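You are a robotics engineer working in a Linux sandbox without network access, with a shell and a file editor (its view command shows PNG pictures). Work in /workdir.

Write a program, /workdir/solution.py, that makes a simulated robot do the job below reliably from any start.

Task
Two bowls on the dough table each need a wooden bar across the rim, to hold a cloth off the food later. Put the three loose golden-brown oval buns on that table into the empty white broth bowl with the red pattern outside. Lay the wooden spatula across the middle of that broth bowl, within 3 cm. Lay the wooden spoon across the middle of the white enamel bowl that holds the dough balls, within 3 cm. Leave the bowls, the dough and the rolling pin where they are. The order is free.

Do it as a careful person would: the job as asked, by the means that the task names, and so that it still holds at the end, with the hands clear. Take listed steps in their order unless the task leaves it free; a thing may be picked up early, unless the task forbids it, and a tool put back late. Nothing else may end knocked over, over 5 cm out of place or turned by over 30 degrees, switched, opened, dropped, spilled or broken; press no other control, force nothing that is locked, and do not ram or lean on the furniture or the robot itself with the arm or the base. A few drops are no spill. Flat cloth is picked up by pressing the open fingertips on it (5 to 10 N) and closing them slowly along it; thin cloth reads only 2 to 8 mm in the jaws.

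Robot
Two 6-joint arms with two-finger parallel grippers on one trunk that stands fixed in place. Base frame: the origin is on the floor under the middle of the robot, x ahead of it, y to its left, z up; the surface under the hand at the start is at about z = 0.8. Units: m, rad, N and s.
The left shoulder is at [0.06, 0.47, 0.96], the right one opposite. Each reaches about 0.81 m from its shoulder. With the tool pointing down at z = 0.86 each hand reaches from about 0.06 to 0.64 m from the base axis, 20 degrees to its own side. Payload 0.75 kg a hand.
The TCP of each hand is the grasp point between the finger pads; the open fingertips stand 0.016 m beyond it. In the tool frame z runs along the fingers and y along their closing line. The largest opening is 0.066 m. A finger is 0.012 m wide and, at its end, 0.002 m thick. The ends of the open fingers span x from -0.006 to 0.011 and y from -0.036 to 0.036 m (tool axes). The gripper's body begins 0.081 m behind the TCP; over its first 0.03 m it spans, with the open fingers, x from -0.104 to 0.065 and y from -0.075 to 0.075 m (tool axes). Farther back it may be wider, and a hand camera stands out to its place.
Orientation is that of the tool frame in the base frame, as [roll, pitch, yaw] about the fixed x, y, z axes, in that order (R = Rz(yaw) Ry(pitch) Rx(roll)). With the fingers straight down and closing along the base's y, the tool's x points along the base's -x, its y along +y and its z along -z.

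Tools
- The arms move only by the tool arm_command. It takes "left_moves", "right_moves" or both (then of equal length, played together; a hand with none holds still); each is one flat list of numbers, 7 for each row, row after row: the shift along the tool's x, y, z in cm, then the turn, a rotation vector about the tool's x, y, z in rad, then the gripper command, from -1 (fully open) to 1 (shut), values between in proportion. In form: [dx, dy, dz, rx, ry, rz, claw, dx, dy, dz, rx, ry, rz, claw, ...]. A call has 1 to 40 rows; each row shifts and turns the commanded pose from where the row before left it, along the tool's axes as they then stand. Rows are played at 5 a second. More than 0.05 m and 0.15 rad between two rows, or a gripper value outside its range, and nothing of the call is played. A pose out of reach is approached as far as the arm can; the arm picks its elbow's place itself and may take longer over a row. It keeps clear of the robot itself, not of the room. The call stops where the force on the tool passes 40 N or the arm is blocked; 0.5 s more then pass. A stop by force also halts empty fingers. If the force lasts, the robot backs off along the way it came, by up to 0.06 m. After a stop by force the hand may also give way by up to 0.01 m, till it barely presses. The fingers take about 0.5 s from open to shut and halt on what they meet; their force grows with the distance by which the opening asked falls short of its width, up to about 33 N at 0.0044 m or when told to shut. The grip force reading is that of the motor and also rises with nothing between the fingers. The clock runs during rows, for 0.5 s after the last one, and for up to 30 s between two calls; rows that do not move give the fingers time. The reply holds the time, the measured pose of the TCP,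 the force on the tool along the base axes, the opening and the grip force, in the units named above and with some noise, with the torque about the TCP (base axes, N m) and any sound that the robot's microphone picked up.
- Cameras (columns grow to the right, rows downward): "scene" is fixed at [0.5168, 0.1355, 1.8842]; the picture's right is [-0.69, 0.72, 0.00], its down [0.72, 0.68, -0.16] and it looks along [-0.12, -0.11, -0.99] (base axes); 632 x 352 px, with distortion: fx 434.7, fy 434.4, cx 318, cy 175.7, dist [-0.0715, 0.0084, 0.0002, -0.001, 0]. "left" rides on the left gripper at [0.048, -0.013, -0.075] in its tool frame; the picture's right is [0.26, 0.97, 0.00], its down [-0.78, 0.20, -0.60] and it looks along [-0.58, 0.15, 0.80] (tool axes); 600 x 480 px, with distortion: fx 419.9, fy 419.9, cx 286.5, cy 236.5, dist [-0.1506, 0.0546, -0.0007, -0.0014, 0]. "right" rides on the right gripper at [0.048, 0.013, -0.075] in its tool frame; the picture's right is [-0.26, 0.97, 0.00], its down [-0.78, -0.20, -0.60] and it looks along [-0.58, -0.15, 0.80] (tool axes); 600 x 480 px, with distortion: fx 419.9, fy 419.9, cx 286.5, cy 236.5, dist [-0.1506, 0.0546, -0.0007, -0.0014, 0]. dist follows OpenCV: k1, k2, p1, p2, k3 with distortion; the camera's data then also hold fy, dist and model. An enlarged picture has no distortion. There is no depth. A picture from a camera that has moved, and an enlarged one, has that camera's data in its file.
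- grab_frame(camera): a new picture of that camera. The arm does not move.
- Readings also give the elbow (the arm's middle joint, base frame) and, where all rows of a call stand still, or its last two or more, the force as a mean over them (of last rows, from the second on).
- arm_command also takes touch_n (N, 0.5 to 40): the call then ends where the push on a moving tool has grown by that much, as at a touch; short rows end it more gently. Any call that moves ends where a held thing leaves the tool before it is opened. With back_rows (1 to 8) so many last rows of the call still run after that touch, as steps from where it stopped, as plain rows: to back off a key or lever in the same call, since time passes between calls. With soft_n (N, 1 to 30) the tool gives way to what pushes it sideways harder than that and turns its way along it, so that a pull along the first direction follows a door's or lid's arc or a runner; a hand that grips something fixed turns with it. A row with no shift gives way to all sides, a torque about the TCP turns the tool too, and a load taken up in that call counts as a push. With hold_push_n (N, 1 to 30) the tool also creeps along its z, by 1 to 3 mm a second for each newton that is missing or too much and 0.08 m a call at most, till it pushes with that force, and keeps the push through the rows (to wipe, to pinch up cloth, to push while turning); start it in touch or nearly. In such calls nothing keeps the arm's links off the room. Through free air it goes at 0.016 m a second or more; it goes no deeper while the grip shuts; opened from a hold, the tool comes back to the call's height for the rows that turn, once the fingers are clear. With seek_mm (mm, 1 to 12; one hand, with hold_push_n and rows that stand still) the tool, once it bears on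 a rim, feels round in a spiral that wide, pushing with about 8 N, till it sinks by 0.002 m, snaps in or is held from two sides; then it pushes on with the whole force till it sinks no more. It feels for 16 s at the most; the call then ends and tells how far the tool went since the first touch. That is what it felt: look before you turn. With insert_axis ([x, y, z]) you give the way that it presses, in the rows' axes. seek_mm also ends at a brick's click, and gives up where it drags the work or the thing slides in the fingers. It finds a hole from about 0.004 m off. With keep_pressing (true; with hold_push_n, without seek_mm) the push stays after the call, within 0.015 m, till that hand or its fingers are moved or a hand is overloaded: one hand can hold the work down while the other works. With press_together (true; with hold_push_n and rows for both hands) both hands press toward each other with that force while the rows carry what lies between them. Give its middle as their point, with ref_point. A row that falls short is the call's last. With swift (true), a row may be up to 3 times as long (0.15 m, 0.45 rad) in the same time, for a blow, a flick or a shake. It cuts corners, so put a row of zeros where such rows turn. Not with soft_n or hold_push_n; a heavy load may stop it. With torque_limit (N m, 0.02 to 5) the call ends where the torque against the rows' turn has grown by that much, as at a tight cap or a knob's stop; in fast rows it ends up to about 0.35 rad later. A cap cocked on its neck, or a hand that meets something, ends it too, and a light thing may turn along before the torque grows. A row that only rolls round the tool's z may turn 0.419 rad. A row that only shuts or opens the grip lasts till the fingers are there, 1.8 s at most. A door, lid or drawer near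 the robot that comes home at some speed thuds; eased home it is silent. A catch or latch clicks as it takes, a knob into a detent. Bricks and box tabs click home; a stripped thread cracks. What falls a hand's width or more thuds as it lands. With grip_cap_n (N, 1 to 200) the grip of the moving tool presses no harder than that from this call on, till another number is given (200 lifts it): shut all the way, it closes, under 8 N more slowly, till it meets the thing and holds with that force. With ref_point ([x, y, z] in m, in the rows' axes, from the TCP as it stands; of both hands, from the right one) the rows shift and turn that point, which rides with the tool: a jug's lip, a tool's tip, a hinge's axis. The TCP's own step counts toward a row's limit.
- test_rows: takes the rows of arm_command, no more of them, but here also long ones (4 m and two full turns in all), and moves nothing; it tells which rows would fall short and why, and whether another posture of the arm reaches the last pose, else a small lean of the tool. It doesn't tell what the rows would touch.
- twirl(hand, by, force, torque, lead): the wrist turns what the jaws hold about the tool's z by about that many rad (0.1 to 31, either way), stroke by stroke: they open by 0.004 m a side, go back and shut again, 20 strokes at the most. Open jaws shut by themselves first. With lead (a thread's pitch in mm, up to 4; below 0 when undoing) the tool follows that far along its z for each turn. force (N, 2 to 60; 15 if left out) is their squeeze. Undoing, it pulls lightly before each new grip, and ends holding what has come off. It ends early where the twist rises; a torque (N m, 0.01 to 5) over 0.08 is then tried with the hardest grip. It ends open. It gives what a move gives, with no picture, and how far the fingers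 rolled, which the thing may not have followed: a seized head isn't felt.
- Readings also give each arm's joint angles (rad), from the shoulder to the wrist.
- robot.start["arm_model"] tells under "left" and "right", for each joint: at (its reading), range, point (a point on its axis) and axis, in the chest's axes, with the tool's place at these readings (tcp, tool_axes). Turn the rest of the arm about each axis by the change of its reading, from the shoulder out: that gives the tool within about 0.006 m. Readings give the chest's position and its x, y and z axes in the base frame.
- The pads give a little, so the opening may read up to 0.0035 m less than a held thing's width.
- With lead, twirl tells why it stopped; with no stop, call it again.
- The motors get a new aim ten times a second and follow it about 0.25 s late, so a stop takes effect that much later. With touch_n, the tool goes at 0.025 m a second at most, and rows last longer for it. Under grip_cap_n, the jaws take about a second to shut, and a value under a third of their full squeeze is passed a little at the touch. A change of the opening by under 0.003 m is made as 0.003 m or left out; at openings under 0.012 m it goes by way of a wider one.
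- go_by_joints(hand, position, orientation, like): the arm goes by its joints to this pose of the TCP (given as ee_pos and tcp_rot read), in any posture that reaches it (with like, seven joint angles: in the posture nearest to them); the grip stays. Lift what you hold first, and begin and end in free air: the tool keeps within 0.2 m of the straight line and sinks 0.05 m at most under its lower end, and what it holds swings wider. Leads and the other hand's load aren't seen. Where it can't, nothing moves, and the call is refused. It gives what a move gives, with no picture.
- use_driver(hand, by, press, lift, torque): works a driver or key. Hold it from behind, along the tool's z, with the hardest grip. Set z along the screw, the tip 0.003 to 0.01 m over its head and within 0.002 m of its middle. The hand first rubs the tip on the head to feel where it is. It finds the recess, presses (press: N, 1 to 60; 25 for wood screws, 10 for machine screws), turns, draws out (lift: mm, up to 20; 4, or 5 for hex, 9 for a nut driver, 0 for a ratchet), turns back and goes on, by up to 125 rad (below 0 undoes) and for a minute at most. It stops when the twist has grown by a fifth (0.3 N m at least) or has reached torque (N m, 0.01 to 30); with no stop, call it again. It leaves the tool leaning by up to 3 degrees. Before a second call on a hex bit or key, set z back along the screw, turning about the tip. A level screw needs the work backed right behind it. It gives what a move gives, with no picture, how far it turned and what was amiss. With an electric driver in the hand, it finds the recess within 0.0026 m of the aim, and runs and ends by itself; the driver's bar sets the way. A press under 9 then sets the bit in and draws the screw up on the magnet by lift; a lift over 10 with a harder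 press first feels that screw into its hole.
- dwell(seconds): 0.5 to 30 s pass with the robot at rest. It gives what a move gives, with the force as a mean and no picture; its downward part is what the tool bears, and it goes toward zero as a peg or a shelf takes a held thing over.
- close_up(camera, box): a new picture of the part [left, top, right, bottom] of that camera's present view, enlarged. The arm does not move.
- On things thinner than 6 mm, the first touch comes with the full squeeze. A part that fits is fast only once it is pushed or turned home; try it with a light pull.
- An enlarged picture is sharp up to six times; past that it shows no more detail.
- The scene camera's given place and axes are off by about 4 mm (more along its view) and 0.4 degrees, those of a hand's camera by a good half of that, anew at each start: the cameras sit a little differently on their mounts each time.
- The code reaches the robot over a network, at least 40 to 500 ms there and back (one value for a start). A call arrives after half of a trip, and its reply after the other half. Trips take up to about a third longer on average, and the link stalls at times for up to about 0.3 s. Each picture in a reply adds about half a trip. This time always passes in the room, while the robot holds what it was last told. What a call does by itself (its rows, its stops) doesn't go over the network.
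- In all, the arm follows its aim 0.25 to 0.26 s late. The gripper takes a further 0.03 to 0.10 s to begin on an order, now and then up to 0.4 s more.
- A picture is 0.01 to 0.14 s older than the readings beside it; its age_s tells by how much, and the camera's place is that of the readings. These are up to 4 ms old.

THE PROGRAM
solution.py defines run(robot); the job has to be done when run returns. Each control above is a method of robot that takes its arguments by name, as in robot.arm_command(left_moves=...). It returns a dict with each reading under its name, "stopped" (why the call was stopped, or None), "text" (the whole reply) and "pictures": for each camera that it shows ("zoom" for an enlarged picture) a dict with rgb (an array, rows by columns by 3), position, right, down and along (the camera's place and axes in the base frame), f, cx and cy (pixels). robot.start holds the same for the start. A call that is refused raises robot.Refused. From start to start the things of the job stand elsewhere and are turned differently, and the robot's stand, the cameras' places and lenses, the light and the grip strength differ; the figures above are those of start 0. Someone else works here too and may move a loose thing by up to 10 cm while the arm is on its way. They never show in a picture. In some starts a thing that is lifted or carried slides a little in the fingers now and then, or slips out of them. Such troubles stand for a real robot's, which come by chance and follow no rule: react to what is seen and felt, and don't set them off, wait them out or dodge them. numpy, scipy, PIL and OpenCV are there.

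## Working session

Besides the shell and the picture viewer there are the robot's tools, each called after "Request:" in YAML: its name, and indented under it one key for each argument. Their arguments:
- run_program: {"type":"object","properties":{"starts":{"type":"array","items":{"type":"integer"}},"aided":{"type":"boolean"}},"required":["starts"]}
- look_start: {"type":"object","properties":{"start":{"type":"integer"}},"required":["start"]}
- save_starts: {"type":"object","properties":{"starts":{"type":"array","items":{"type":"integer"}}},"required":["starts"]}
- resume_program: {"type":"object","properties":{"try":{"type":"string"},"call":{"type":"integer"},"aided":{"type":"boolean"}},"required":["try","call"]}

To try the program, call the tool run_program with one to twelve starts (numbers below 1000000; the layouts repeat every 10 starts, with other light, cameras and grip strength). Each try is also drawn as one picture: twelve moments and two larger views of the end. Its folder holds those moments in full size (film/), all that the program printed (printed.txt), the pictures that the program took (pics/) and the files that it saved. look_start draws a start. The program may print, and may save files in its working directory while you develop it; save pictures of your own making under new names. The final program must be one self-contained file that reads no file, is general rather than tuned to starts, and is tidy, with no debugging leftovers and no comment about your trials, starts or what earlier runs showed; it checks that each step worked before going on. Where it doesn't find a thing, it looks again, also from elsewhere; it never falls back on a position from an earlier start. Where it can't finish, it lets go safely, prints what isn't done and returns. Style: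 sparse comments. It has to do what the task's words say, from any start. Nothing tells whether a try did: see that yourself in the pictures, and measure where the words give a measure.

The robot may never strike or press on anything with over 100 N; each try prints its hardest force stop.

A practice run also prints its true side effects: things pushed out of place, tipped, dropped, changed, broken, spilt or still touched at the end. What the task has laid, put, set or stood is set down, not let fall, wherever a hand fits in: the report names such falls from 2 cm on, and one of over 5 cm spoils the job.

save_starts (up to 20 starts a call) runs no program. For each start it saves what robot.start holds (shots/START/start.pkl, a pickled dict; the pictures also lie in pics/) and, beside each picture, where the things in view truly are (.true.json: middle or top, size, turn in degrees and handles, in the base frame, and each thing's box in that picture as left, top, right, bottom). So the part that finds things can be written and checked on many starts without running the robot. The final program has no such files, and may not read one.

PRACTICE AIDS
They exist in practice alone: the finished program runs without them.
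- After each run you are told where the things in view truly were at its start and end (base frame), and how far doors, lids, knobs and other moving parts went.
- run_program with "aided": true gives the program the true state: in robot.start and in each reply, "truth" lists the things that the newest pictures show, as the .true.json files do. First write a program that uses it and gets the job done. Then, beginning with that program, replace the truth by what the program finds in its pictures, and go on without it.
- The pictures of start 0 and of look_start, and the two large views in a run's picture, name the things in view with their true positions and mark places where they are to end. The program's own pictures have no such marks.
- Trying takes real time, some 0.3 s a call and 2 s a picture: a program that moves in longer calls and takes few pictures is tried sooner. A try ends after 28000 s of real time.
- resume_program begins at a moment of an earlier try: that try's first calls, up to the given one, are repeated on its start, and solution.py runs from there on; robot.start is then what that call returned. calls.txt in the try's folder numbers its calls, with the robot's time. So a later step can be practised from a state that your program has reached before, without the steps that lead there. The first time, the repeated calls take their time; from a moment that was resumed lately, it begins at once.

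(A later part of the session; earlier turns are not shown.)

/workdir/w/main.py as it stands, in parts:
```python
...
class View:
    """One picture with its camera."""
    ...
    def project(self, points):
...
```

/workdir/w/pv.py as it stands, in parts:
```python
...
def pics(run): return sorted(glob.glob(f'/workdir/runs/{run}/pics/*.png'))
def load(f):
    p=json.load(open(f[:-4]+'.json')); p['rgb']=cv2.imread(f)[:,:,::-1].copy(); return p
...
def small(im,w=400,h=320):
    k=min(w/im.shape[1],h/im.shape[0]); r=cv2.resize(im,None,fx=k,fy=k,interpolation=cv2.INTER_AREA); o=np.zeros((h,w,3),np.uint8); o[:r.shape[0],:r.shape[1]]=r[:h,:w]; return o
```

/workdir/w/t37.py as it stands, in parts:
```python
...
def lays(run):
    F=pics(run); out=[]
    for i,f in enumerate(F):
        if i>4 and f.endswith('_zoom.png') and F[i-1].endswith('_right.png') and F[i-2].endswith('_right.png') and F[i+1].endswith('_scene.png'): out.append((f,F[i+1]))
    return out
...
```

Request:
run_program:
  starts: [1203,1200,1201,1202,1213,1204,1205,1206,1207,1208,1209,1223]

```text
start 1203: the program ran to its end; ended at 311 s after 209 calls; force stops 0; side effects: none; picture: runs/034_start1203/film.png
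truly, at the start (base frame, m): baursak middle [0.389, 0.261, 0.814], turned 155.0 degrees; broth bowl middle [0.54, 0.21, 0.836], turned 7.0 degrees; baursak middle [0.355, 0.03, 0.814], turned 6.0 degrees; baursak middle [0.403, 0.139, 0.814], turned 35.0 degrees; wooden spoon middle [0.45, -0.283, 0.808], turned -180.0 degrees; enamel bowl middle [0.58, -0.01, 0.835], turned 90.0 degrees; wooden spatula middle [0.486, 0.455, 0.806], turned -180.0 degrees; chilled dough ball middle [0.537, -0.035, 0.821], turned 90.0 degrees; chilled dough ball middle [0.58, 0.025, 0.82], turned 90.0 degrees; chilled dough ball middle [0.623, -0.035, 0.822], turned 90.0 degrees
truly, at the end (base frame, m): baursak middle [0.557, 0.201, 0.823], turned 159.0 degrees; broth bowl middle [0.54, 0.21, 0.836], turned 7.0 degrees; baursak middle [0.518, 0.19, 0.832], turned 58.0 degrees; baursak middle [0.525, 0.23, 0.825], turned -24.0 degrees; wooden spoon middle [0.575, -0.009, 0.878], turned -140.0 degrees; enamel bowl middle [0.58, -0.01, 0.835], turned 90.0 degrees; wooden spatula middle [0.544, 0.211, 0.877], turned 179.0 degrees
truly, parts that move: rusk mill crank turns from 0 (shut) to 360 (open) degrees: 0 at the start, 0 to 0 on the way, 0 at the end; wafer iron switch turns from -12 (shut) to 12 (open) degrees: -12 at the start, -12 to -12 on the way, -12 at the end; dough roller crank turns from 0 (shut) to 360 (open) degrees: -0 at the start, -0 to -0 on the way, -0 at the end
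Done.

start 1200: the program ran to its end; ended at 311 s after 219 calls; force stops 0; side effects: none; picture: runs/034_start1200/film.png
truly, at the start (base frame, m): baursak middle [0.321, 0.209, 0.814], turned -10.0 degrees; broth bowl middle [0.5, 0.16, 0.836], turned 90.0 degrees; baursak middle [0.366, 0.0, 0.814], turned -35.0 degrees; baursak middle [0.373, 0.066, 0.814], turned 1.0 degrees; wooden spoon middle [0.444, -0.303, 0.808], turned 180.0 degrees; enamel bowl middle [0.53, -0.06, 0.835], turned 90.0 degrees; wooden spatula middle [0.412, 0.32, 0.806], turned -180.0 degrees; chilled dough ball middle [0.487, -0.085, 0.821], turned 90.0 degrees; chilled dough ball middle [0.53, -0.025, 0.82], turned 90.0 degrees; chilled dough ball middle [0.573, -0.085, 0.822], turned 90.0 degrees; rolling pin middle [0.625, 0.24, 0.824], turned -90.0 degrees
truly, at the end (base frame, m): baursak middle [0.517, 0.146, 0.823], turned -83.0 degrees; broth bowl middle [0.5, 0.159, 0.836], turned 90.0 degrees; baursak middle [0.507, 0.189, 0.83], turned -93.0 degrees; baursak middle [0.479, 0.163, 0.823], turned 117.0 degrees; wooden spoon middle [0.531, -0.057, 0.878], turned -163.0 degrees; enamel bowl middle [0.53, -0.06, 0.835], turned 90.0 degrees; wooden spatula middle [0.507, 0.156, 0.877], turned -180.0 degrees
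truly, parts that move: dough roller crank turns from 0 (shut) to 360 (open) degrees: -0 at the start, -0 to -0 on the way, -0 at the end; wafer iron switch turns from -12 (shut) to 12 (open) degrees: -12 at the start, -12 to -12 on the way, -12 at the end
Done.

start 1201: the program ran to its end; ended at 269 s after 222 calls; force stops 0; side effects: none; picture: runs/034_start1201/film.png
truly, at the start (base frame, m): baursak middle [0.349, 0.148, 0.814], turned 155.0 degrees; broth bowl middle [0.519, 0.222, 0.836], turned 170.0 degrees; baursak middle [0.422, -0.046, 0.814], turned -31.0 degrees; baursak middle [0.381, 0.065, 0.814], turned -121.0 degrees; wooden spoon middle [0.442, -0.259, 0.808], turned 180.0 degrees; enamel bowl middle [0.58, -0.06, 0.835], turned 90.0 degrees; wooden spatula middle [0.438, 0.415, 0.806], turned -180.0 degrees; chilled dough ball middle [0.537, -0.085, 0.821], turned 90.0 degrees; chilled dough ball middle [0.58, -0.025, 0.82], turned 90.0 degrees; chilled dough ball middle [0.623, -0.085, 0.822], turned 90.0 degrees
truly, at the end (base frame, m): baursak middle [0.518, 0.202, 0.822], turned 155.0 degrees; broth bowl middle [0.517, 0.221, 0.836], turned 169.0 degrees; baursak middle [0.489, 0.226, 0.828], turned 26.0 degrees; baursak middle [0.531, 0.242, 0.825], turned 57.0 degrees; wooden spoon middle [0.582, -0.057, 0.878], turned -162.0 degrees; enamel bowl middle [0.58, -0.06, 0.835], turned 90.0 degrees; wooden spatula middle [0.525, 0.217, 0.877], turned -180.0 degrees
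truly, parts that move: wafer iron switch turns from -12 (shut) to 12 (open) degrees: -12 at the start, -12 to -12 on the way, -12 at the end; dough roller crank turns from 0 (shut) to 360 (open) degrees: -0 at the start, -0 to -0 on the way, -0 at the end
again: the handle is not where it was
Done.

start 1202: the program ran to its end; ended at 256 s after 206 calls; force stops 0; side effects: none; picture: runs/034_start1202/film.png
truly, at the start (base frame, m): baursak middle [0.335, 0.154, 0.814], turned 95.0 degrees; broth bowl middle [0.493, 0.142, 0.836], turned 179.0 degrees; baursak middle [0.312, -0.144, 0.814], turned 69.0 degrees; baursak middle [0.338, 0.057, 0.814], turned 4.0 degrees; wooden spoon middle [0.45, -0.353, 0.808], turned -180.0 degrees; enamel bowl middle [0.53, -0.06, 0.835], turned 90.0 degrees; wooden spatula middle [0.422, 0.313, 0.806], turned -180.0 degrees; chilled dough ball middle [0.487, -0.085, 0.821], turned 90.0 degrees; chilled dough ball middle [0.53, -0.025, 0.82], turned 90.0 degrees; chilled dough ball middle [0.573, -0.085, 0.822], turned 90.0 degrees; rolling pin middle [0.625, 0.24, 0.824], turned -90.0 degrees
truly, at the end (base frame, m): baursak middle [0.509, 0.136, 0.822], turned 96.0 degrees; broth bowl middle [0.493, 0.142, 0.836], turned 179.0 degrees; baursak middle [0.474, 0.125, 0.832], turned 97.0 degrees; baursak middle [0.471, 0.157, 0.825], turned 7.0 degrees; wooden spoon middle [0.535, -0.059, 0.878], turned -170.0 degrees; enamel bowl middle [0.53, -0.06, 0.835], turned 90.0 degrees; wooden spatula middle [0.497, 0.139, 0.877], turned 179.0 degrees
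truly, parts that move: rusk mill crank turns from 0 (shut) to 360 (open) degrees: 0 at the start, 0 to 0 on the way, 0 at the end; dough roller crank turns from 0 (shut) to 360 (open) degrees: -0 at the start, -0 to -0 on the way, -0 at the end; wafer iron switch turns from -12 (shut) to 12 (open) degrees: -12 at the start, -12 to -12 on the way, -12 at the end; wafer iron lid turns from 0 (shut) to 100 (open) degrees: -0 at the start, -0 to -0 on the way, -0 at the end
Done.

start 1213: the program ran to its end; ended at 303 s after 247 calls; force stops 0; side effects: none; picture: runs/034_start1213/film.png
truly, at the start (base frame, m): baursak middle [0.389, 0.261, 0.814], turned 155.0 degrees; broth bowl middle [0.54, 0.21, 0.836], turned 7.0 degrees; baursak middle [0.355, 0.03, 0.814], turned 6.0 degrees; baursak middle [0.403, 0.139, 0.814], turned 35.0 degrees; wooden spoon middle [0.45, -0.283, 0.808], turned 180.0 degrees; enamel bowl middle [0.58, -0.01, 0.835], turned 90.0 degrees; wooden spatula middle [0.486, 0.455, 0.806], turned -180.0 degrees; chilled dough ball middle [0.537, -0.035, 0.821], turned 90.0 degrees; chilled dough ball middle [0.58, 0.025, 0.82], turned 90.0 degrees; chilled dough ball middle [0.623, -0.035, 0.822], turned 90.0 degrees
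truly, at the end (base frame, m): baursak middle [0.556, 0.2, 0.822], turned 167.0 degrees; broth bowl middle [0.538, 0.21, 0.836], turned 5.0 degrees; baursak middle [0.515, 0.188, 0.831], turned 55.0 degrees; baursak middle [0.52, 0.227, 0.825], turned -13.0 degrees; wooden spoon middle [0.582, -0.003, 0.878], turned -140.0 degrees; enamel bowl middle [0.58, -0.01, 0.835], turned 90.0 degrees; wooden spatula middle [0.548, 0.206, 0.877], turned 179.0 degrees
truly, parts that move: dough roller crank turns from 0 (shut) to 360 (open) degrees: -0 at the start, -0 to -0 on the way, -0 at the end; wafer iron switch turns from -12 (shut) to 12 (open) degrees: -12 at the start, -12 to -12 on the way, -12 at the end
again: something is in the way over the broth bowl
Done.

start 1204: the program ran to its end; ended at 302 s after 230 calls; force stops 0; side effects: none; picture: runs/034_start1204/film.png
truly, at the start (base frame, m): baursak middle [0.405, 0.182, 0.814], turned -14.0 degrees; broth bowl middle [0.55, 0.11, 0.836], turned 90.0 degrees; baursak middle [0.34, 0.049, 0.814], turned 90.0 degrees; baursak middle [0.357, 0.115, 0.814], turned -172.0 degrees; wooden spoon middle [0.587, -0.39, 0.808], turned -180.0 degrees; enamel bowl middle [0.58, -0.11, 0.835], turned 90.0 degrees; wooden spatula middle [0.47, 0.311, 0.806], turned -180.0 degrees; chilled dough ball middle [0.537, -0.135, 0.821], turned 90.0 degrees; chilled dough ball middle [0.58, -0.075, 0.82], turned 90.0 degrees; chilled dough ball middle [0.623, -0.135, 0.822], turned 90.0 degrees
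truly, at the end (base frame, m): baursak middle [0.561, 0.091, 0.825], turned -50.0 degrees; broth bowl middle [0.546, 0.11, 0.836], turned 91.0 degrees; baursak middle [0.559, 0.128, 0.829], turned 180.0 degrees; baursak middle [0.525, 0.114, 0.828], turned 135.0 degrees; wooden spoon middle [0.58, -0.11, 0.878], turned -165.0 degrees; enamel bowl middle [0.58, -0.11, 0.835], turned 90.0 degrees; wooden spatula middle [0.549, 0.11, 0.877], turned -178.0 degrees
truly, parts that move: rusk mill crank turns from 0 (shut) to 360 (open) degrees: 0 at the start, 0 to 0 on the way, 0 at the end; wafer iron switch turns from -12 (shut) to 12 (open) degrees: -12 at the start, -12 to -12 on the way, -12 at the end; wafer iron lid turns from 0 (shut) to 100 (open) degrees: -0 at the start, -0 to -0 on the way, -0 at the end; dough roller crank turns from 0 (shut) to 360 (open) degrees: -0 at the start, -0 to -0 on the way, -0 at the end
again: something is in the way over the broth bowl
Done.

start 1205: the program ran to its end; ended at 293 s after 210 calls; force stops 0; side effects: none; picture: runs/034_start1205/film.png
truly, at the start (base frame, m): baursak middle [0.328, 0.182, 0.814], turned -44.0 degrees; broth bowl middle [0.499, 0.172, 0.836], turned -175.0 degrees; baursak middle [0.325, -0.095, 0.814], turned -96.0 degrees; baursak middle [0.351, 0.102, 0.814], turned -27.0 degrees; wooden spoon middle [0.438, -0.248, 0.808], turned 180.0 degrees; enamel bowl middle [0.53, -0.06, 0.835], turned 90.0 degrees; wooden spatula middle [0.44, 0.332, 0.806], turned -180.0 degrees; chilled dough ball middle [0.487, -0.085, 0.821], turned 90.0 degrees; rolling pin middle [0.625, 0.24, 0.824], turned -90.0 degrees; chilled dough ball middle [0.53, -0.025, 0.82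], turned 90.0 degrees; chilled dough ball middle [0.573, -0.085, 0.822], turned 90.0 degrees
truly, at the end (base frame, m): baursak middle [0.518, 0.164, 0.823], turned -24.0 degrees; broth bowl middle [0.5, 0.172, 0.836], turned -174.0 degrees; baursak middle [0.476, 0.156, 0.829], turned 32.0 degrees; baursak middle [0.485, 0.194, 0.825], turned -17.0 degrees; wooden spoon middle [0.531, -0.056, 0.878], turned -164.0 degrees; enamel bowl middle [0.53, -0.06, 0.835], turned 90.0 degrees; wooden spatula middle [0.507, 0.172, 0.877], turned 179.0 degrees
truly, parts that move: rusk mill crank turns from 0 (shut) to 360 (open) degrees: 0 at the start, 0 to 0 on the way, 0 at the end; wafer iron switch turns from -12 (shut) to 12 (open) degrees: -12 at the start, -12 to -12 on the way, -12 at the end; dough roller crank turns from 0 (shut) to 360 (open) degrees: -0 at the start, -0 to -0 on the way, -0 at the end
Done.

start 1206: the program ran to its end; ended at 307 s after 232 calls; force stops 0; side effects: none; picture: runs/034_start1206/film.png
truly, at the start (base frame, m): baursak middle [0.323, 0.166, 0.814], turned -169.0 degrees; broth bowl middle [0.5, 0.11, 0.836], turned 90.0 degrees; baursak middle [0.311, -0.054, 0.814], turned 3.0 degrees; baursak middle [0.347, 0.04, 0.814], turned -88.0 degrees; wooden spoon middle [0.412, -0.298, 0.808], turned 180.0 degrees; enamel bowl middle [0.53, -0.11, 0.835], turned 90.0 degrees; wooden spatula middle [0.42, 0.316, 0.806], turned -180.0 degrees; chilled dough ball middle [0.487, -0.135, 0.821], turned 90.0 degrees; chilled dough ball middle [0.53, -0.075, 0.82], turned 90.0 degrees; chilled dough ball middle [0.573, -0.135, 0.822], turned 90.0 degrees; rolling pin middle [0.625, 0.19, 0.824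], turned -90.0 degrees
truly, at the end (base frame, m): baursak middle [0.513, 0.095, 0.823], turned 149.0 degrees; broth bowl middle [0.5, 0.11, 0.836], turned 90.0 degrees; baursak middle [0.506, 0.137, 0.828], turned -70.0 degrees; baursak middle [0.474, 0.115, 0.83], turned -22.0 degrees; wooden spoon middle [0.536, -0.106, 0.878], turned -168.0 degrees; enamel bowl middle [0.53, -0.11, 0.835], turned 90.0 degrees; wooden spatula middle [0.504, 0.11, 0.877], turned 180.0 degrees
truly, parts that move: rusk mill crank turns from 0 (shut) to 360 (open) degrees: 0 at the start, 0 to 0 on the way, 0 at the end; dough roller crank turns from 0 (shut) to 360 (open) degrees: -0 at the start, -0 to -0 on the way, -0 at the end; wafer iron switch turns from -12 (shut) to 12 (open) degrees: -12 at the start, -12 to -12 on the way, -12 at the end
again: it slipped out of the fingers
Done.

start 1207: the program ran to its end; ended at 257 s after 208 calls; force stops 0; side effects: none; picture: runs/034_start1207/film.png
truly, at the start (base frame, m): baursak middle [0.369, 0.216, 0.814], turned -79.0 degrees; broth bowl middle [0.542, 0.209, 0.836], turned 180.0 degrees; baursak middle [0.417, -0.049, 0.814], turned -139.0 degrees; baursak middle [0.392, 0.141, 0.814], turned 166.0 degrees; wooden spoon middle [0.445, -0.211, 0.808], turned -180.0 degrees; enamel bowl middle [0.58, -0.01, 0.835], turned 90.0 degrees; wooden spatula middle [0.435, 0.413, 0.806], turned -180.0 degrees; chilled dough ball middle [0.537, -0.035, 0.821], turned 90.0 degrees; chilled dough ball middle [0.58, 0.025, 0.82], turned 90.0 degrees; rolling pin middle [0.675, 0.29, 0.824], turned -90.0 degrees; chilled dough ball middle [0.623, -0.035, 0.822], turned 90.0 degrees
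truly, at the end (base frame, m): baursak middle [0.558, 0.198, 0.823], turned -41.0 degrees; broth bowl middle [0.542, 0.209, 0.836], turned 180.0 degrees; baursak middle [0.519, 0.192, 0.828], turned -73.0 degrees; baursak middle [0.526, 0.231, 0.825], turned 168.0 degrees; wooden spoon middle [0.582, -0.006, 0.878], turned -138.0 degrees; enamel bowl middle [0.58, -0.01, 0.835], turned 90.0 degrees; wooden spatula middle [0.546, 0.207, 0.877], turned -179.0 degrees
truly, parts that move: rusk mill crank turns from 0 (shut) to 360 (open) degrees: 0 at the start, 0 to 0 on the way, 0 at the end; wafer iron switch turns from -12 (shut) to 12 (open) degrees: -12 at the start, -12 to -12 on the way, -12 at the end; dough roller crank turns from 0 (shut) to 360 (open) degrees: -0 at the start, -0 to -0 on the way, -0 at the end
Done.

start 1208: the program ran to its end; ended at 242 s after 210 calls; force stops 0; side effects: none; picture: runs/034_start1208/film.png
truly, at the start (base frame, m): baursak middle [0.35, 0.146, 0.814], turned 5.0 degrees; broth bowl middle [0.55, 0.21, 0.836], turned 90.0 degrees; baursak middle [0.43, -0.014, 0.814], turned -85.0 degrees; baursak middle [0.427, 0.255, 0.814], turned 84.0 degrees; wooden spoon middle [0.48, -0.307, 0.808], turned 180.0 degrees; enamel bowl middle [0.58, -0.01, 0.835], turned 90.0 degrees; wooden spatula middle [0.444, 0.331, 0.806], turned -180.0 degrees; chilled dough ball middle [0.537, -0.035, 0.821], turned 90.0 degrees; chilled dough ball middle [0.58, 0.025, 0.82], turned 90.0 degrees; chilled dough ball middle [0.623, -0.035, 0.822], turned 90.0 degrees
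truly, at the end (base frame, m): baursak middle [0.528, 0.2, 0.824], turned 4.0 degrees; broth bowl middle [0.55, 0.21, 0.836], turned 90.0 degrees; baursak middle [0.535, 0.235, 0.834], turned -91.0 degrees; baursak middle [0.567, 0.216, 0.822], turned 105.0 degrees; wooden spoon middle [0.583, -0.005, 0.878], turned -139.0 degrees; enamel bowl middle [0.58, -0.01, 0.835], turned 90.0 degrees; wooden spatula middle [0.557, 0.207, 0.877], turned -180.0 degrees
truly, parts that move: rusk mill crank turns from 0 (shut) to 360 (open) degrees: 0 at the start, 0 to 0 on the way, 0 at the end; wafer iron switch turns from -12 (shut) to 12 (open) degrees: -12 at the start, -12 to -12 on the way, -12 at the end; dough roller crank turns from 0 (shut) to 360 (open) degrees: -0 at the start, -0 to -0 on the way, -0 at the end
Done.

start 1209: the program ran to its end; ended at 265 s after 221 calls; force stops 0; side effects: none; picture: runs/034_start1209/film.png
truly, at the start (base frame, m): baursak middle [0.411, 0.176, 0.814], turned 42.0 degrees; broth bowl middle [0.55, 0.16, 0.836], turned 90.0 degrees; baursak middle [0.416, -0.1, 0.814], turned -54.0 degrees; baursak middle [0.403, 0.086, 0.814], turned 151.0 degrees; wooden spoon middle [0.475, -0.229, 0.808], turned -180.0 degrees; enamel bowl middle [0.58, -0.06, 0.835], turned 90.0 degrees; wooden spatula middle [0.46, 0.407, 0.806], turned -180.0 degrees; chilled dough ball middle [0.537, -0.085, 0.821], turned 90.0 degrees; chilled dough ball middle [0.58, -0.025, 0.82], turned 90.0 degrees; chilled dough ball middle [0.623, -0.085, 0.822], turned 90.0 degrees
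truly, at the end (base frame, m): baursak middle [0.565, 0.151, 0.823], turned -8.0 degrees; broth bowl middle [0.549, 0.161, 0.836], turned 90.0 degrees; baursak middle [0.555, 0.19, 0.831], turned -48.0 degrees; baursak middle [0.524, 0.168, 0.83], turned 160.0 degrees; wooden spoon middle [0.588, -0.055, 0.878], turned -163.0 degrees; enamel bowl middle [0.58, -0.06, 0.835], turned 90.0 degrees; wooden spatula middle [0.556, 0.159, 0.877], turned -177.0 degrees
truly, parts that move: rusk mill crank turns from 0 (shut) to 360 (open) degrees: 0 at the start, 0 to 0 on the way, 0 at the end; wafer iron switch turns from -12 (shut) to 12 (open) degrees: -12 at the start, -12 to -12 on the way, -12 at the end; dough roller crank turns from 0 (shut) to 360 (open) degrees: -0 at the start, -0 to -0 on the way, -0 at the end
again: the handle is not where it was
Done.

start 1223: the program ran to its end; ended at 261 s after 206 calls; force stops 0; side effects: none; picture: runs/034_start1223/film.png
truly, at the start (base frame, m): baursak middle [0.389, 0.261, 0.814], turned 155.0 degrees; broth bowl middle [0.54, 0.21, 0.836], turned 7.0 degrees; baursak middle [0.355, 0.03, 0.814], turned 6.0 degrees; baursak middle [0.403, 0.139, 0.814], turned 35.0 degrees; wooden spoon middle [0.45, -0.283, 0.808], turned 180.0 degrees; enamel bowl middle [0.58, -0.01, 0.835], turned 90.0 degrees; wooden spatula middle [0.486, 0.455, 0.806], turned -180.0 degrees; chilled dough ball middle [0.537, -0.035, 0.821], turned 90.0 degrees; chilled dough ball middle [0.58, 0.025, 0.82], turned 90.0 degrees; chilled dough ball middle [0.623, -0.035, 0.822], turned 90.0 degrees
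truly, at the end (base frame, m): baursak middle [0.544, 0.192, 0.823], turned 143.0 degrees; broth bowl middle [0.538, 0.211, 0.836], turned 7.0 degrees; baursak middle [0.506, 0.211, 0.831], turned 19.0 degrees; baursak middle [0.543, 0.232, 0.824], turned -25.0 degrees; wooden spoon middle [0.586, -0.012, 0.878], turned -140.0 degrees; enamel bowl middle [0.58, -0.01, 0.835], turned 90.0 degrees; wooden spatula middle [0.542, 0.208, 0.877], turned 179.0 degrees
truly, parts that move: rusk mill crank turns from 0 (shut) to 360 (open) degrees: 0 at the start, 0 to 0 on the way, 0 at the end; wafer iron switch turns from -12 (shut) to 12 (open) degrees: -12 at the start, -12 to -12 on the way, -12 at the end; dough roller crank turns from 0 (shut) to 360 (open) degrees: -0 at the start, -0 to -0 on the way, -0 at the end
Done.
```

```bash
cd /workdir/w; cat > dg2.py <<'EOF'
from pv import *
ims=[]
for s in [1203,1200,1201,1202,1213,1204,1205,1206,1207,1208,1209,1223]:
    f=[x for x in pics(f'034_start{s}') if x.endswith('_scene.png')][-1]
    p=load(f); v=M.View(p); u=v.project(np.array([0.54,0.06,0.85])).astype(int)
    im=p['rgb'][max(u[1]-90,0):u[1]+90,max(u[0]-120,0):u[0]+120]
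    im=small(cv2.resize(im,None,fx=2,fy=2,interpolation=cv2.INTER_CUBIC),440,330); cv2.putText(im,str(s),(5,20),0,0.7,(255,255,0),2); ims.append(im)
cv2.imwrite('/workdir/w/dg2.png',np.vstack([np.hstack(ims[i:i+4]) for i in (0,4,8)])[:,:,::-1])
EOF
python3 dg2.py; for s in 1213 1204 1206; do echo $s; ls ../runs/034_start$s/pics | grep png | tr '\n' ' '; echo; done
```

```text
1213
000_left.png 000_right.png 000_scene.png 004_scene.png 005_zoom.png 006_zoom.png 007_scene.png 008_zoom.png 009_zoom.png 014_left.png 016_left.png 031_zoom.png 055_scene.png 056_zoom.png 057_zoom.png 060_left.png 063_left.png 077_zoom.png 107_scene.png 108_zoom.png 109_zoom.png 113_left.png 115_left.png 128_zoom.png 152_scene.png 153_zoom.png 154_zoom.png 157_left.png 159_left.png 172_zoom.png 194_scene.png 195_zoom.png 196_scene.png 197_zoom.png 198_zoom.png 202_left.png 205_left.png 223_zoom.png 244_scene.png 245_zoom.png 246_zoom.png 249_right.png 251_right.png 254_right.png 268_zoom.png 280_scene.png 281_zoom.png 282_zoom.png 
1204
000_left.png 000_right.png 000_scene.png 004_scene.png 005_zoom.png 006_zoom.png 007_scene.png 008_zoom.png 009_zoom.png 013_left.png 015_left.png 026_zoom.png 061_scene.png 062_zoom.png 063_zoom.png 067_left.png 069_left.png 082_zoom.png 104_scene.png 105_zoom.png 106_zoom.png 110_left.png 112_left.png 125_zoom.png 151_scene.png 152_zoom.png 153_zoom.png 156_left.png 158_left.png 173_zoom.png 191_scene.png 192_zoom.png 193_scene.png 194_zoom.png 195_zoom.png 198_left.png 200_left.png 217_zoom.png 226_scene.png 227_zoom.png 228_zoom.png 231_right.png 233_right.png 250_zoom.png 262_scene.png 263_zoom.png 264_zoom.png 
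1206
000_left.png 000_right.png 000_scene.png 004_scene.png 005_zoom.png 006_zoom.png 007_scene.png 008_zoom.png 009_zoom.png 013_left.png 015_left.png 029_zoom.png 060_scene.png 061_zoom.png 062_zoom.png 066_left.png 068_left.png 083_zoom.png 108_scene.png 109_zoom.png 110_zoom.png 113_left.png 117_left.png 131_zoom.png 154_scene.png 155_zoom.png 156_scene.png 157_zoom.png 158_zoom.png 162_left.png 164_left.png 183_zoom.png 203_scene.png 204_zoom.png 205_zoom.png 208_right.png 210_right.png 213_right.png 229_scene.png 230_zoom.png 231_zoom.png 234_right.png 236_right.png 238_right.png 254_zoom.png 263_scene.png 264_zoom.png 265_zoom.png 
```

View /workdir/w/dg2.png

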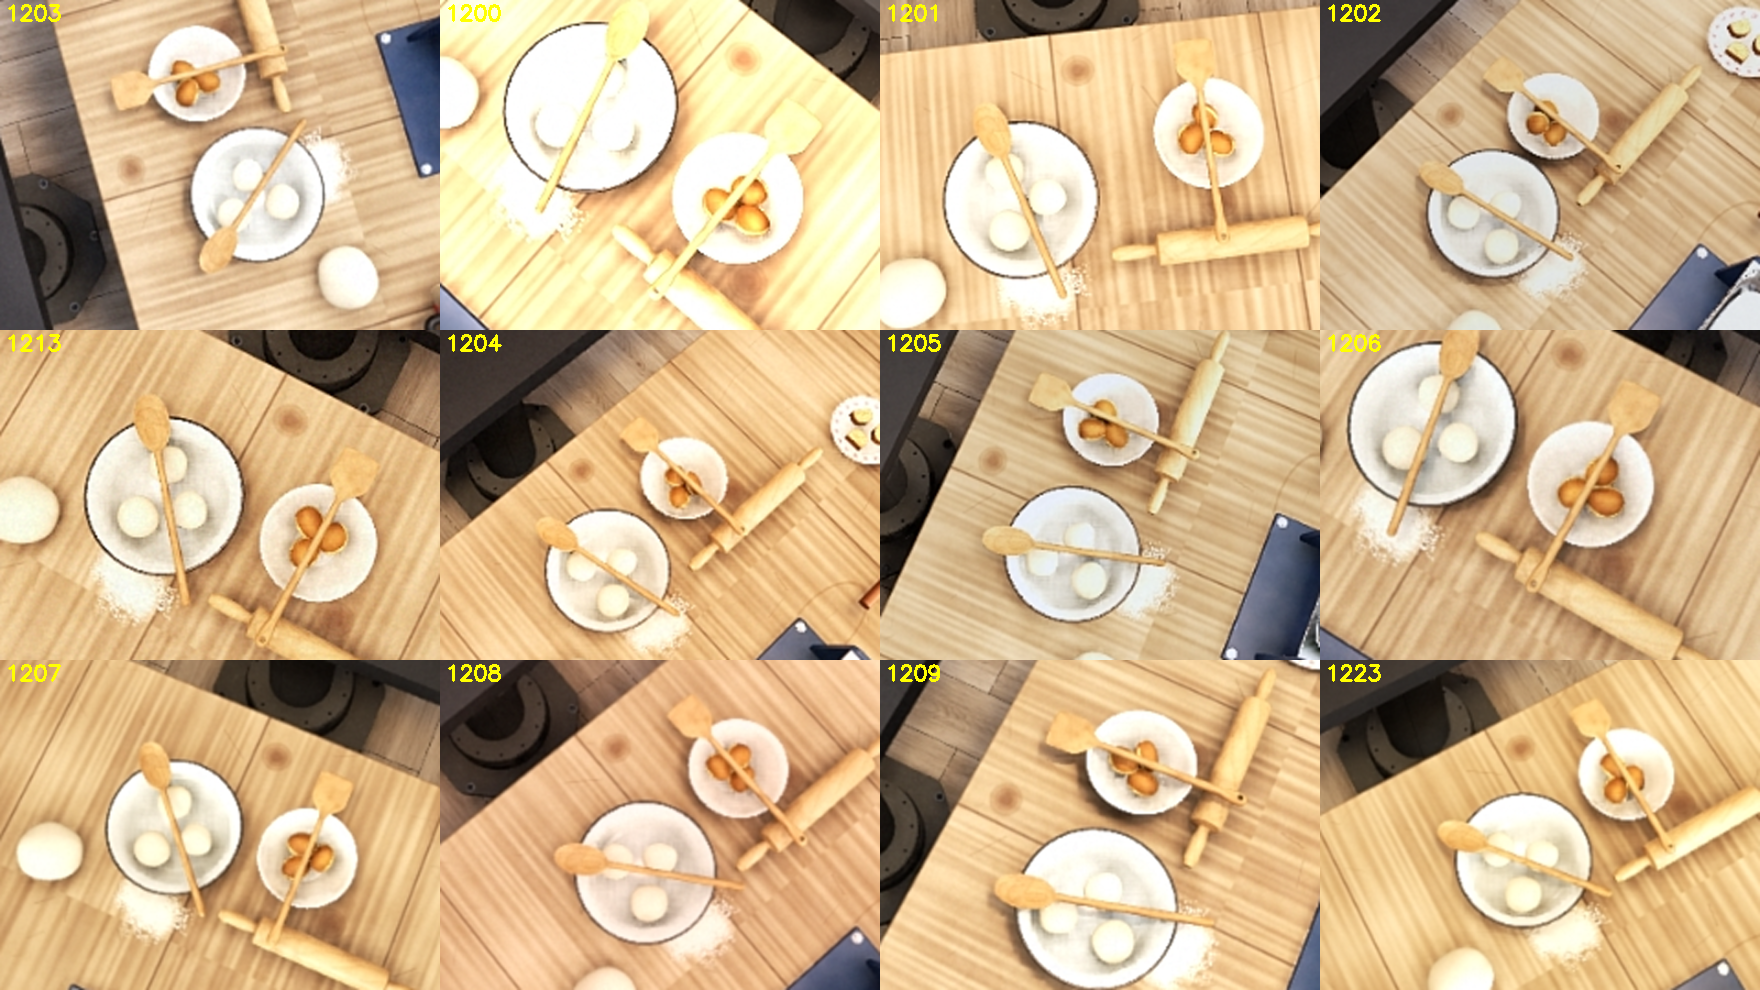

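```bash
cd /workdir/w; cat > dg3.py <<'EOF'
from pv import *
ims=[]
for s,ns in [(1213,['031_zoom','056_zoom','077_zoom','108_zoom']),(1204,['026_zoom','062_zoom','082_zoom','105_zoom']),(1206,['204_zoom','205_zoom','230_zoom','231_zoom'])]:
    for n in ns:
        im=small(load(f'/workdir/runs/034_start{s}/pics/{n}.png')['rgb'],440,330); cv2.putText(im,f'{s} {n}',(5,20),0,0.6,(0,0,255),2); ims.append(im)
cv2.imwrite('/workdir/w/dg3.png',np.vstack([np.hstack(ims[i:i+4]) for i in (0,4,8)])[:,:,::-1])
EOF
python3 dg3.py; sed -n '24,52p' ../runs/034_start1213/calls.txt | tr '\n' ';'; echo; sed -n '18,56p' ../runs/034_start1204/calls.txt | tr '\n' ';'; echo; grep -h "serve plan" -A12 ../runs/032_start1113/dev.txt | cut -c1-160 | head -50
```

```text
24 33.1 s arm_command;25 33.9 s arm_command;26 34.1 s close_up;27 35.0 s arm_command;28 35.9 s arm_command;29 36.9 s arm_command;30 37.8 s arm_command;31 39.2 s arm_command;32 41.7 s arm_command;33 43.5 s arm_command;34 44.4 s arm_command;35 45.2 s arm_command;36 46.1 s arm_command;37 46.9 s arm_command;38 47.8 s arm_command;39 48.6 s arm_command;40 49.5 s arm_command;41 50.3 s arm_command;42 51.8 s arm_command;43 53.6 s arm_command;44 55.1 s arm_command;45 57.5 s arm_command;46 57.7 s grab_frame;47 58.1 s close_up;48 58.3 s close_up;49 60.9 s arm_command;50 62.6 s arm_command;51 62.7 s grab_frame;52 64.3 s arm_command;
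18 25.9 s arm_command;19 28.3 s arm_command;20 31.7 s arm_command;21 33.0 s arm_command;22 33.1 s close_up;23 34.1 s arm_command;24 35.0 s arm_command;25 36.1 s arm_command;26 37.3 s arm_command;27 38.4 s arm_command;28 39.3 s arm_command;29 40.2 s arm_command;30 41.0 s arm_command;31 41.9 s arm_command;32 42.8 s arm_command;33 43.7 s arm_command;34 44.6 s arm_command;35 45.4 s arm_command;36 46.3 s arm_command;37 47.2 s arm_command;38 48.1 s arm_command;39 48.9 s arm_command;40 49.8 s arm_command;41 50.7 s arm_command;42 51.6 s arm_command;43 52.5 s arm_command;44 53.4 s arm_command;45 54.2 s arm_command;46 55.5 s arm_command;47 57.4 s arm_command;48 58.3 s arm_command;49 59.7 s arm_command;50 63.4 s arm_command;51 63.6 s grab_frame;52 64.0 s close_up;53 64.4 s close_up;54 69.0 s arm_command;55 70.7 s arm_command;56 70.9 s grab_frame;
serve plan [ 0.0072 -0.0073 -0.0451] 9.999999999999975 cover 0.0
  #23 t=29.0 l n=7 d=123 [0.5387 0.2092 0.9368] F [-21.3, 10.2, -5.1] w 0.037 3.6  
  #24 t=30.2 l n=3 d=36 [0.5423 0.2079 0.9061] F [-2.8, 1.3, 3.6] w 0.037 3.5  
  #25 t=31.1 l n=1 d=6 [0.5394 0.2096 0.8991] F [-8.7, 3.9, 0.5] w 0.037 2.7  
  #26 close_up scene
bowl check [0.5437 0.21   0.873 ] 0.82337517 old [0.5437 0.21   0.873 ] 0.82337517
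  #27 t=32.0 l n=1 d=3 [0.539  0.2097 0.8974] F [0.8, -0.4, 4.8] w 0.037 2.8  
  #28 t=32.8 l n=1 d=3 [0.5401 0.2095 0.8952] F [2.9, -3.0, 6.8] w 0.037 3.2  
  #29 t=33.7 l n=2 d=8 [0.5392 0.2101 0.887 ] F [4.7, -2.5, 5.4] w 0.037 3.1  
  #30 t=34.7 l n=2 d=8 [0.5383 0.2107 0.8789] F [4.3, -2.6, 6.7] w 0.037 3.0  
  #31 t=35.5 l n=1 d=2 [0.5381 0.2109 0.8766] F [1.9, -0.5, 5.0] w 0.037 3.1  
  #32 t=36.2 l n=1 d=4 [0.5387 0.2106 0.8722] F [-1.6, 0.2, 3.7] w 0.037 3.0  
  #33 t=37.0 l n=1 d=4 [0.5398 0.2102 0.8698] F [5.4, -3.7, 7.7] w 0.037 3.6  
--
serve plan [-0.024   0.016  -0.0249] 0.0 cover 1.112002511859229
  #69 t=78.0 l n=11 d=111 [0.5076 0.2308 0.9368] F [-21.3, 10.2, -4.1] w 0.0362 4.0  
  #70 t=79.2 l n=3 d=36 [0.5105 0.2296 0.9047] F [4.8, -2.2, 5.9] w 0.0362 4.3  
  #71 t=80.0 l n=1 d=6 [0.5059 0.2309 0.8979] F [6.9, -3.0, 4.4] w 0.0362 4.6  
  #72 close_up scene
bowl check [0.5423 0.211  0.873 ] 0.8601722 old [0.5423 0.211  0.873 ] 0.8601722
  #73 t=80.8 l n=1 d=3 [0.5052 0.2313 0.8948] F [7.5, -3.7, 4.9] w 0.0362 4.1  
  #74 t=81.8 l n=2 d=8 [0.505  0.2316 0.8907] F [4.7, -2.1, 6.3] w 0.0362 4.4  
  #75 t=82.8 l n=2 d=8 [0.5056 0.2314 0.8836] F [4.3, -3.4, 5.9] w 0.0362 4.5  
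  #76 t=83.7 l n=2 d=7 [0.5055 0.2319 0.8756] F [5.2, -3.4, 6.2] w 0.0362 4.4  
  #77 t=84.5 l n=1 d=4 [0.5047 0.2321 0.8724] F [4.2, -2.8, 6.2] w 0.0362 4.1  
  #78 t=85.3 l n=1 d=4 [0.5049 0.2321 0.868 ] F [4.2, -2.4, 5.8] w 0.0362 3.8  
  #79 t=86.0 l n=1 d=3 [0.5051 0.2323 0.8652] F [4.7, -3.2, 5.5] w 0.0362 4.2  
--
serve plan [ 0.0149  0.0229 -0.0268] 15.000000000000018 cover 2.231333979758273
  #107 t=121.0 l n=13 d=226 [0.5404 0.2377 0.9351] F [-21.3, 11.7, -3.8] w 0.0362 4.6  
  #108 t=122.2 l n=3 d=34 [0.545 0.24  0.906] F [-1.7, 1.8, 4.0] w 0.0362 4.3  
  #109 t=123.0 l n=1 d=6 [0.5445 0.2397 0.9016] F [5.2, -3.0, 5.8] w 0.0362 4.7  
  #110 close_up scene
bowl check [0.5383 0.211  0.873 ] 0.8818606 old [0.5383 0.211  0.873 ] 0.8818606
  #111 t=123.8 l n=1 d=3 [0.5445 0.2399 0.8994] F [4.8, -2.4, 6.6] w 0.0362 5.0  
  #112 t=124.8 l n=2 d=8 [0.5435 0.2404 0.8924] F [5.4, -2.8, 6.6] w 0.0362 4.7  
  #113 t=125.8 l n=2 d=8 [0.5435 0.2399 0.8848] F [5.3, -2.3, 5.4] w 0.0362 4.9  
  #114 t=126.8 l n=2 d=8 [0.5436 0.2397 0.8751] F [4.8, -3.1, 5.7] w 0.0362 5.5  
  #115 t=127.5 l n=1 d=4 [0.5439 0.2391 0.8716] F [2.7, -1.0, 5.3] w 0.0362 4.7  
  #116 t=128.3 l n=1 d=4 [0.5445 0.2388 0.8679] F [6.0, -1.8, 5.7] w 0.0362 5.0  
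  #117 t=129.1 l n=1 d=2 [0.5435 0.2395 0.865 ] F [6.1, -2.3, 5.5] w 0.0362 4.8  
```

View /workdir/w/dg3.png

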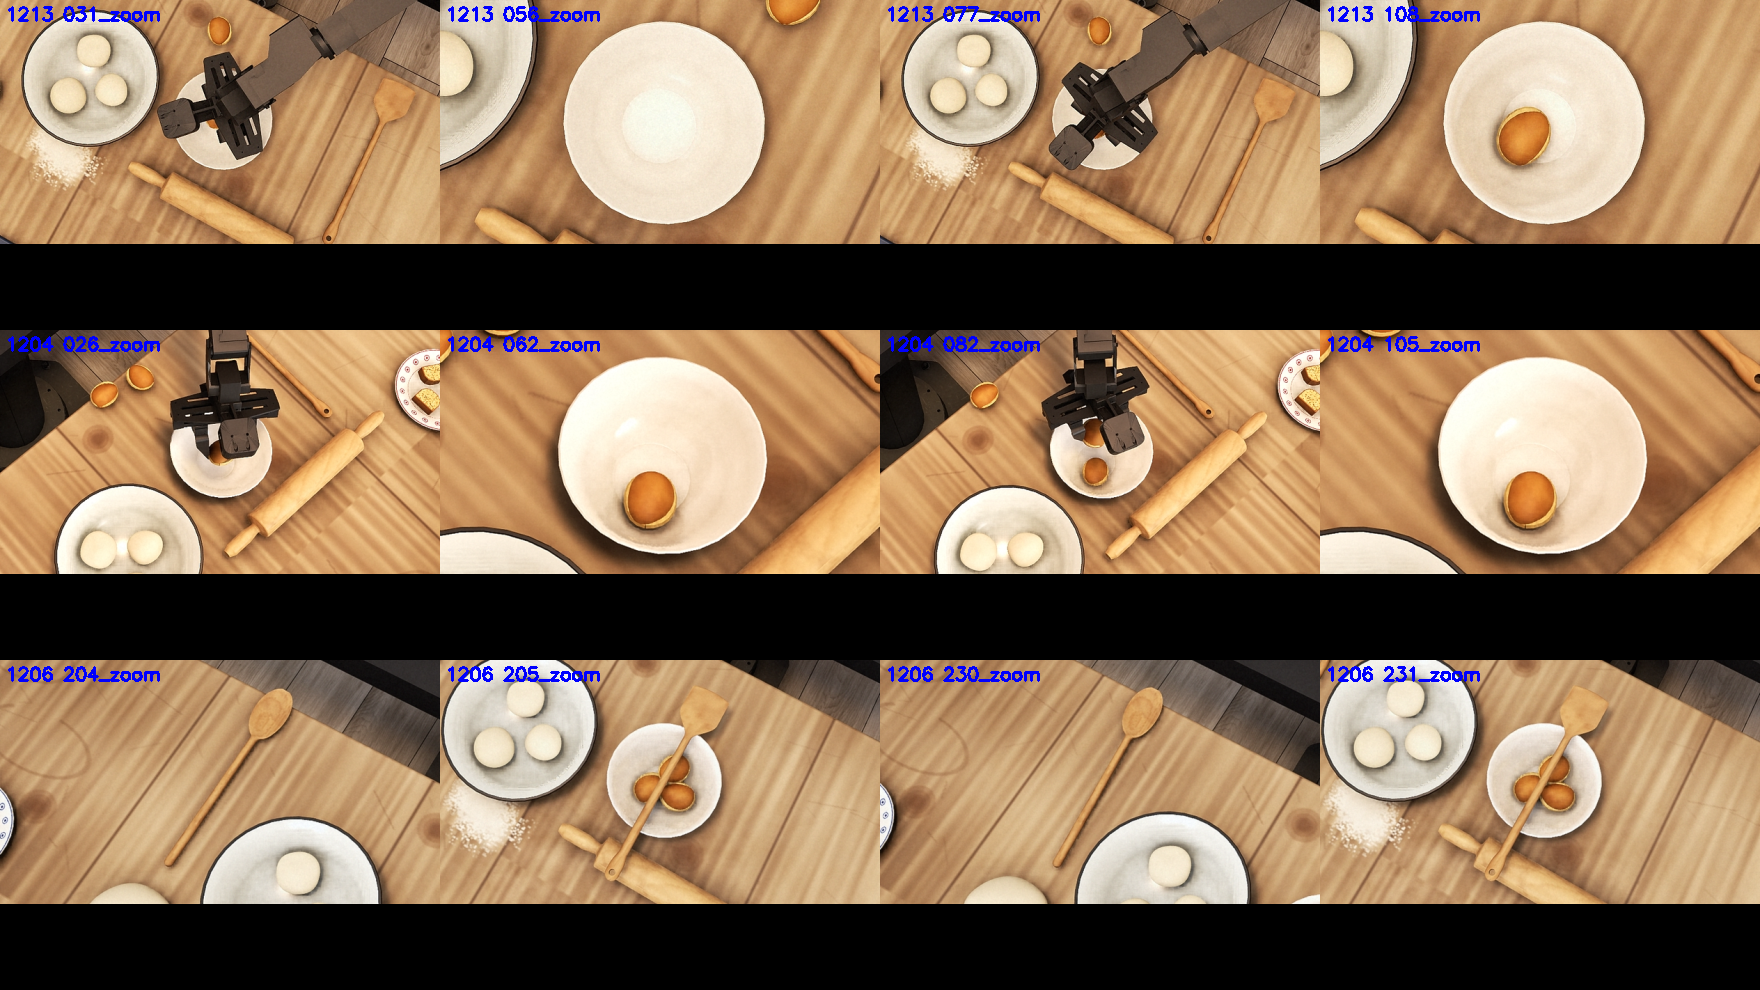

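```bash
cd /workdir/w; cat > st33.py <<'EOF'
import glob,re,numpy as np
def vec(s): return np.array([float(x) for x in re.findall(r'-?\d+\.?\d*(?:e-?\d+)?',s)])
out=[];way=[]
for f in sorted(glob.glob('/workdir/runs/0[123]*/dev.txt')):
    L=open(f).read().split('\n'); cur=None
    for i,l in enumerate(L):
        if l.startswith('serve plan'): cur=(i,float(l.split('cover')[1]))
        elif cur and l.startswith('lowered'):
            out.append((vec(l.split('[')[1])[2],round(cur[1],1),f.split('/')[-2],cur[0])); cur=None
        elif cur and l.startswith('again'):
            way.append((f.split('/')[-2],cur[0],l)); cur=None
out.sort(reverse=True); print(len(out),np.percentile([o[0] for o in out],[10,50,90,97]))
for o in out[:14]: print(o)
print(way)
EOF
python3 st33.py; grep -l "in the way" ../runs/*/printed.txt; ls -d ../runs/* | wc -l
```

```text
150 [-0.0035   -0.0024    0.00195   0.008012]
(np.float64(0.0166), 2.2, '032_start1113', 138)
(np.float64(0.0141), 0.0, '025_start534', 43)
(np.float64(0.0104), 2.1, '011_start44', 181)
(np.float64(0.0097), 2.1, '020_start425', 149)
(np.float64(0.0082), 0.0, '013_start203', 39)
(np.float64(0.0078), 2.2, '025_start539', 154)
(np.float64(0.0056), 2.2, '010_start27', 143)
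(np.float64(0.005), 2.1, '020_start428', 149)
(np.float64(0.0048), 2.2, '025_start534', 148)
(np.float64(0.0037), 2.3, '012_start59', 194)
(np.float64(0.0036), 0.0, '015_start314', 40)
(np.float64(0.0035), 0.0, '013_start204', 39)
(np.float64(0.0028), 0.0, '015_start316', 39)
(np.float64(0.0025), 2.2, '010_start39', 142)
[]
../runs/034_start1204/printed.txt
../runs/034_start1213/printed.txt
141
```

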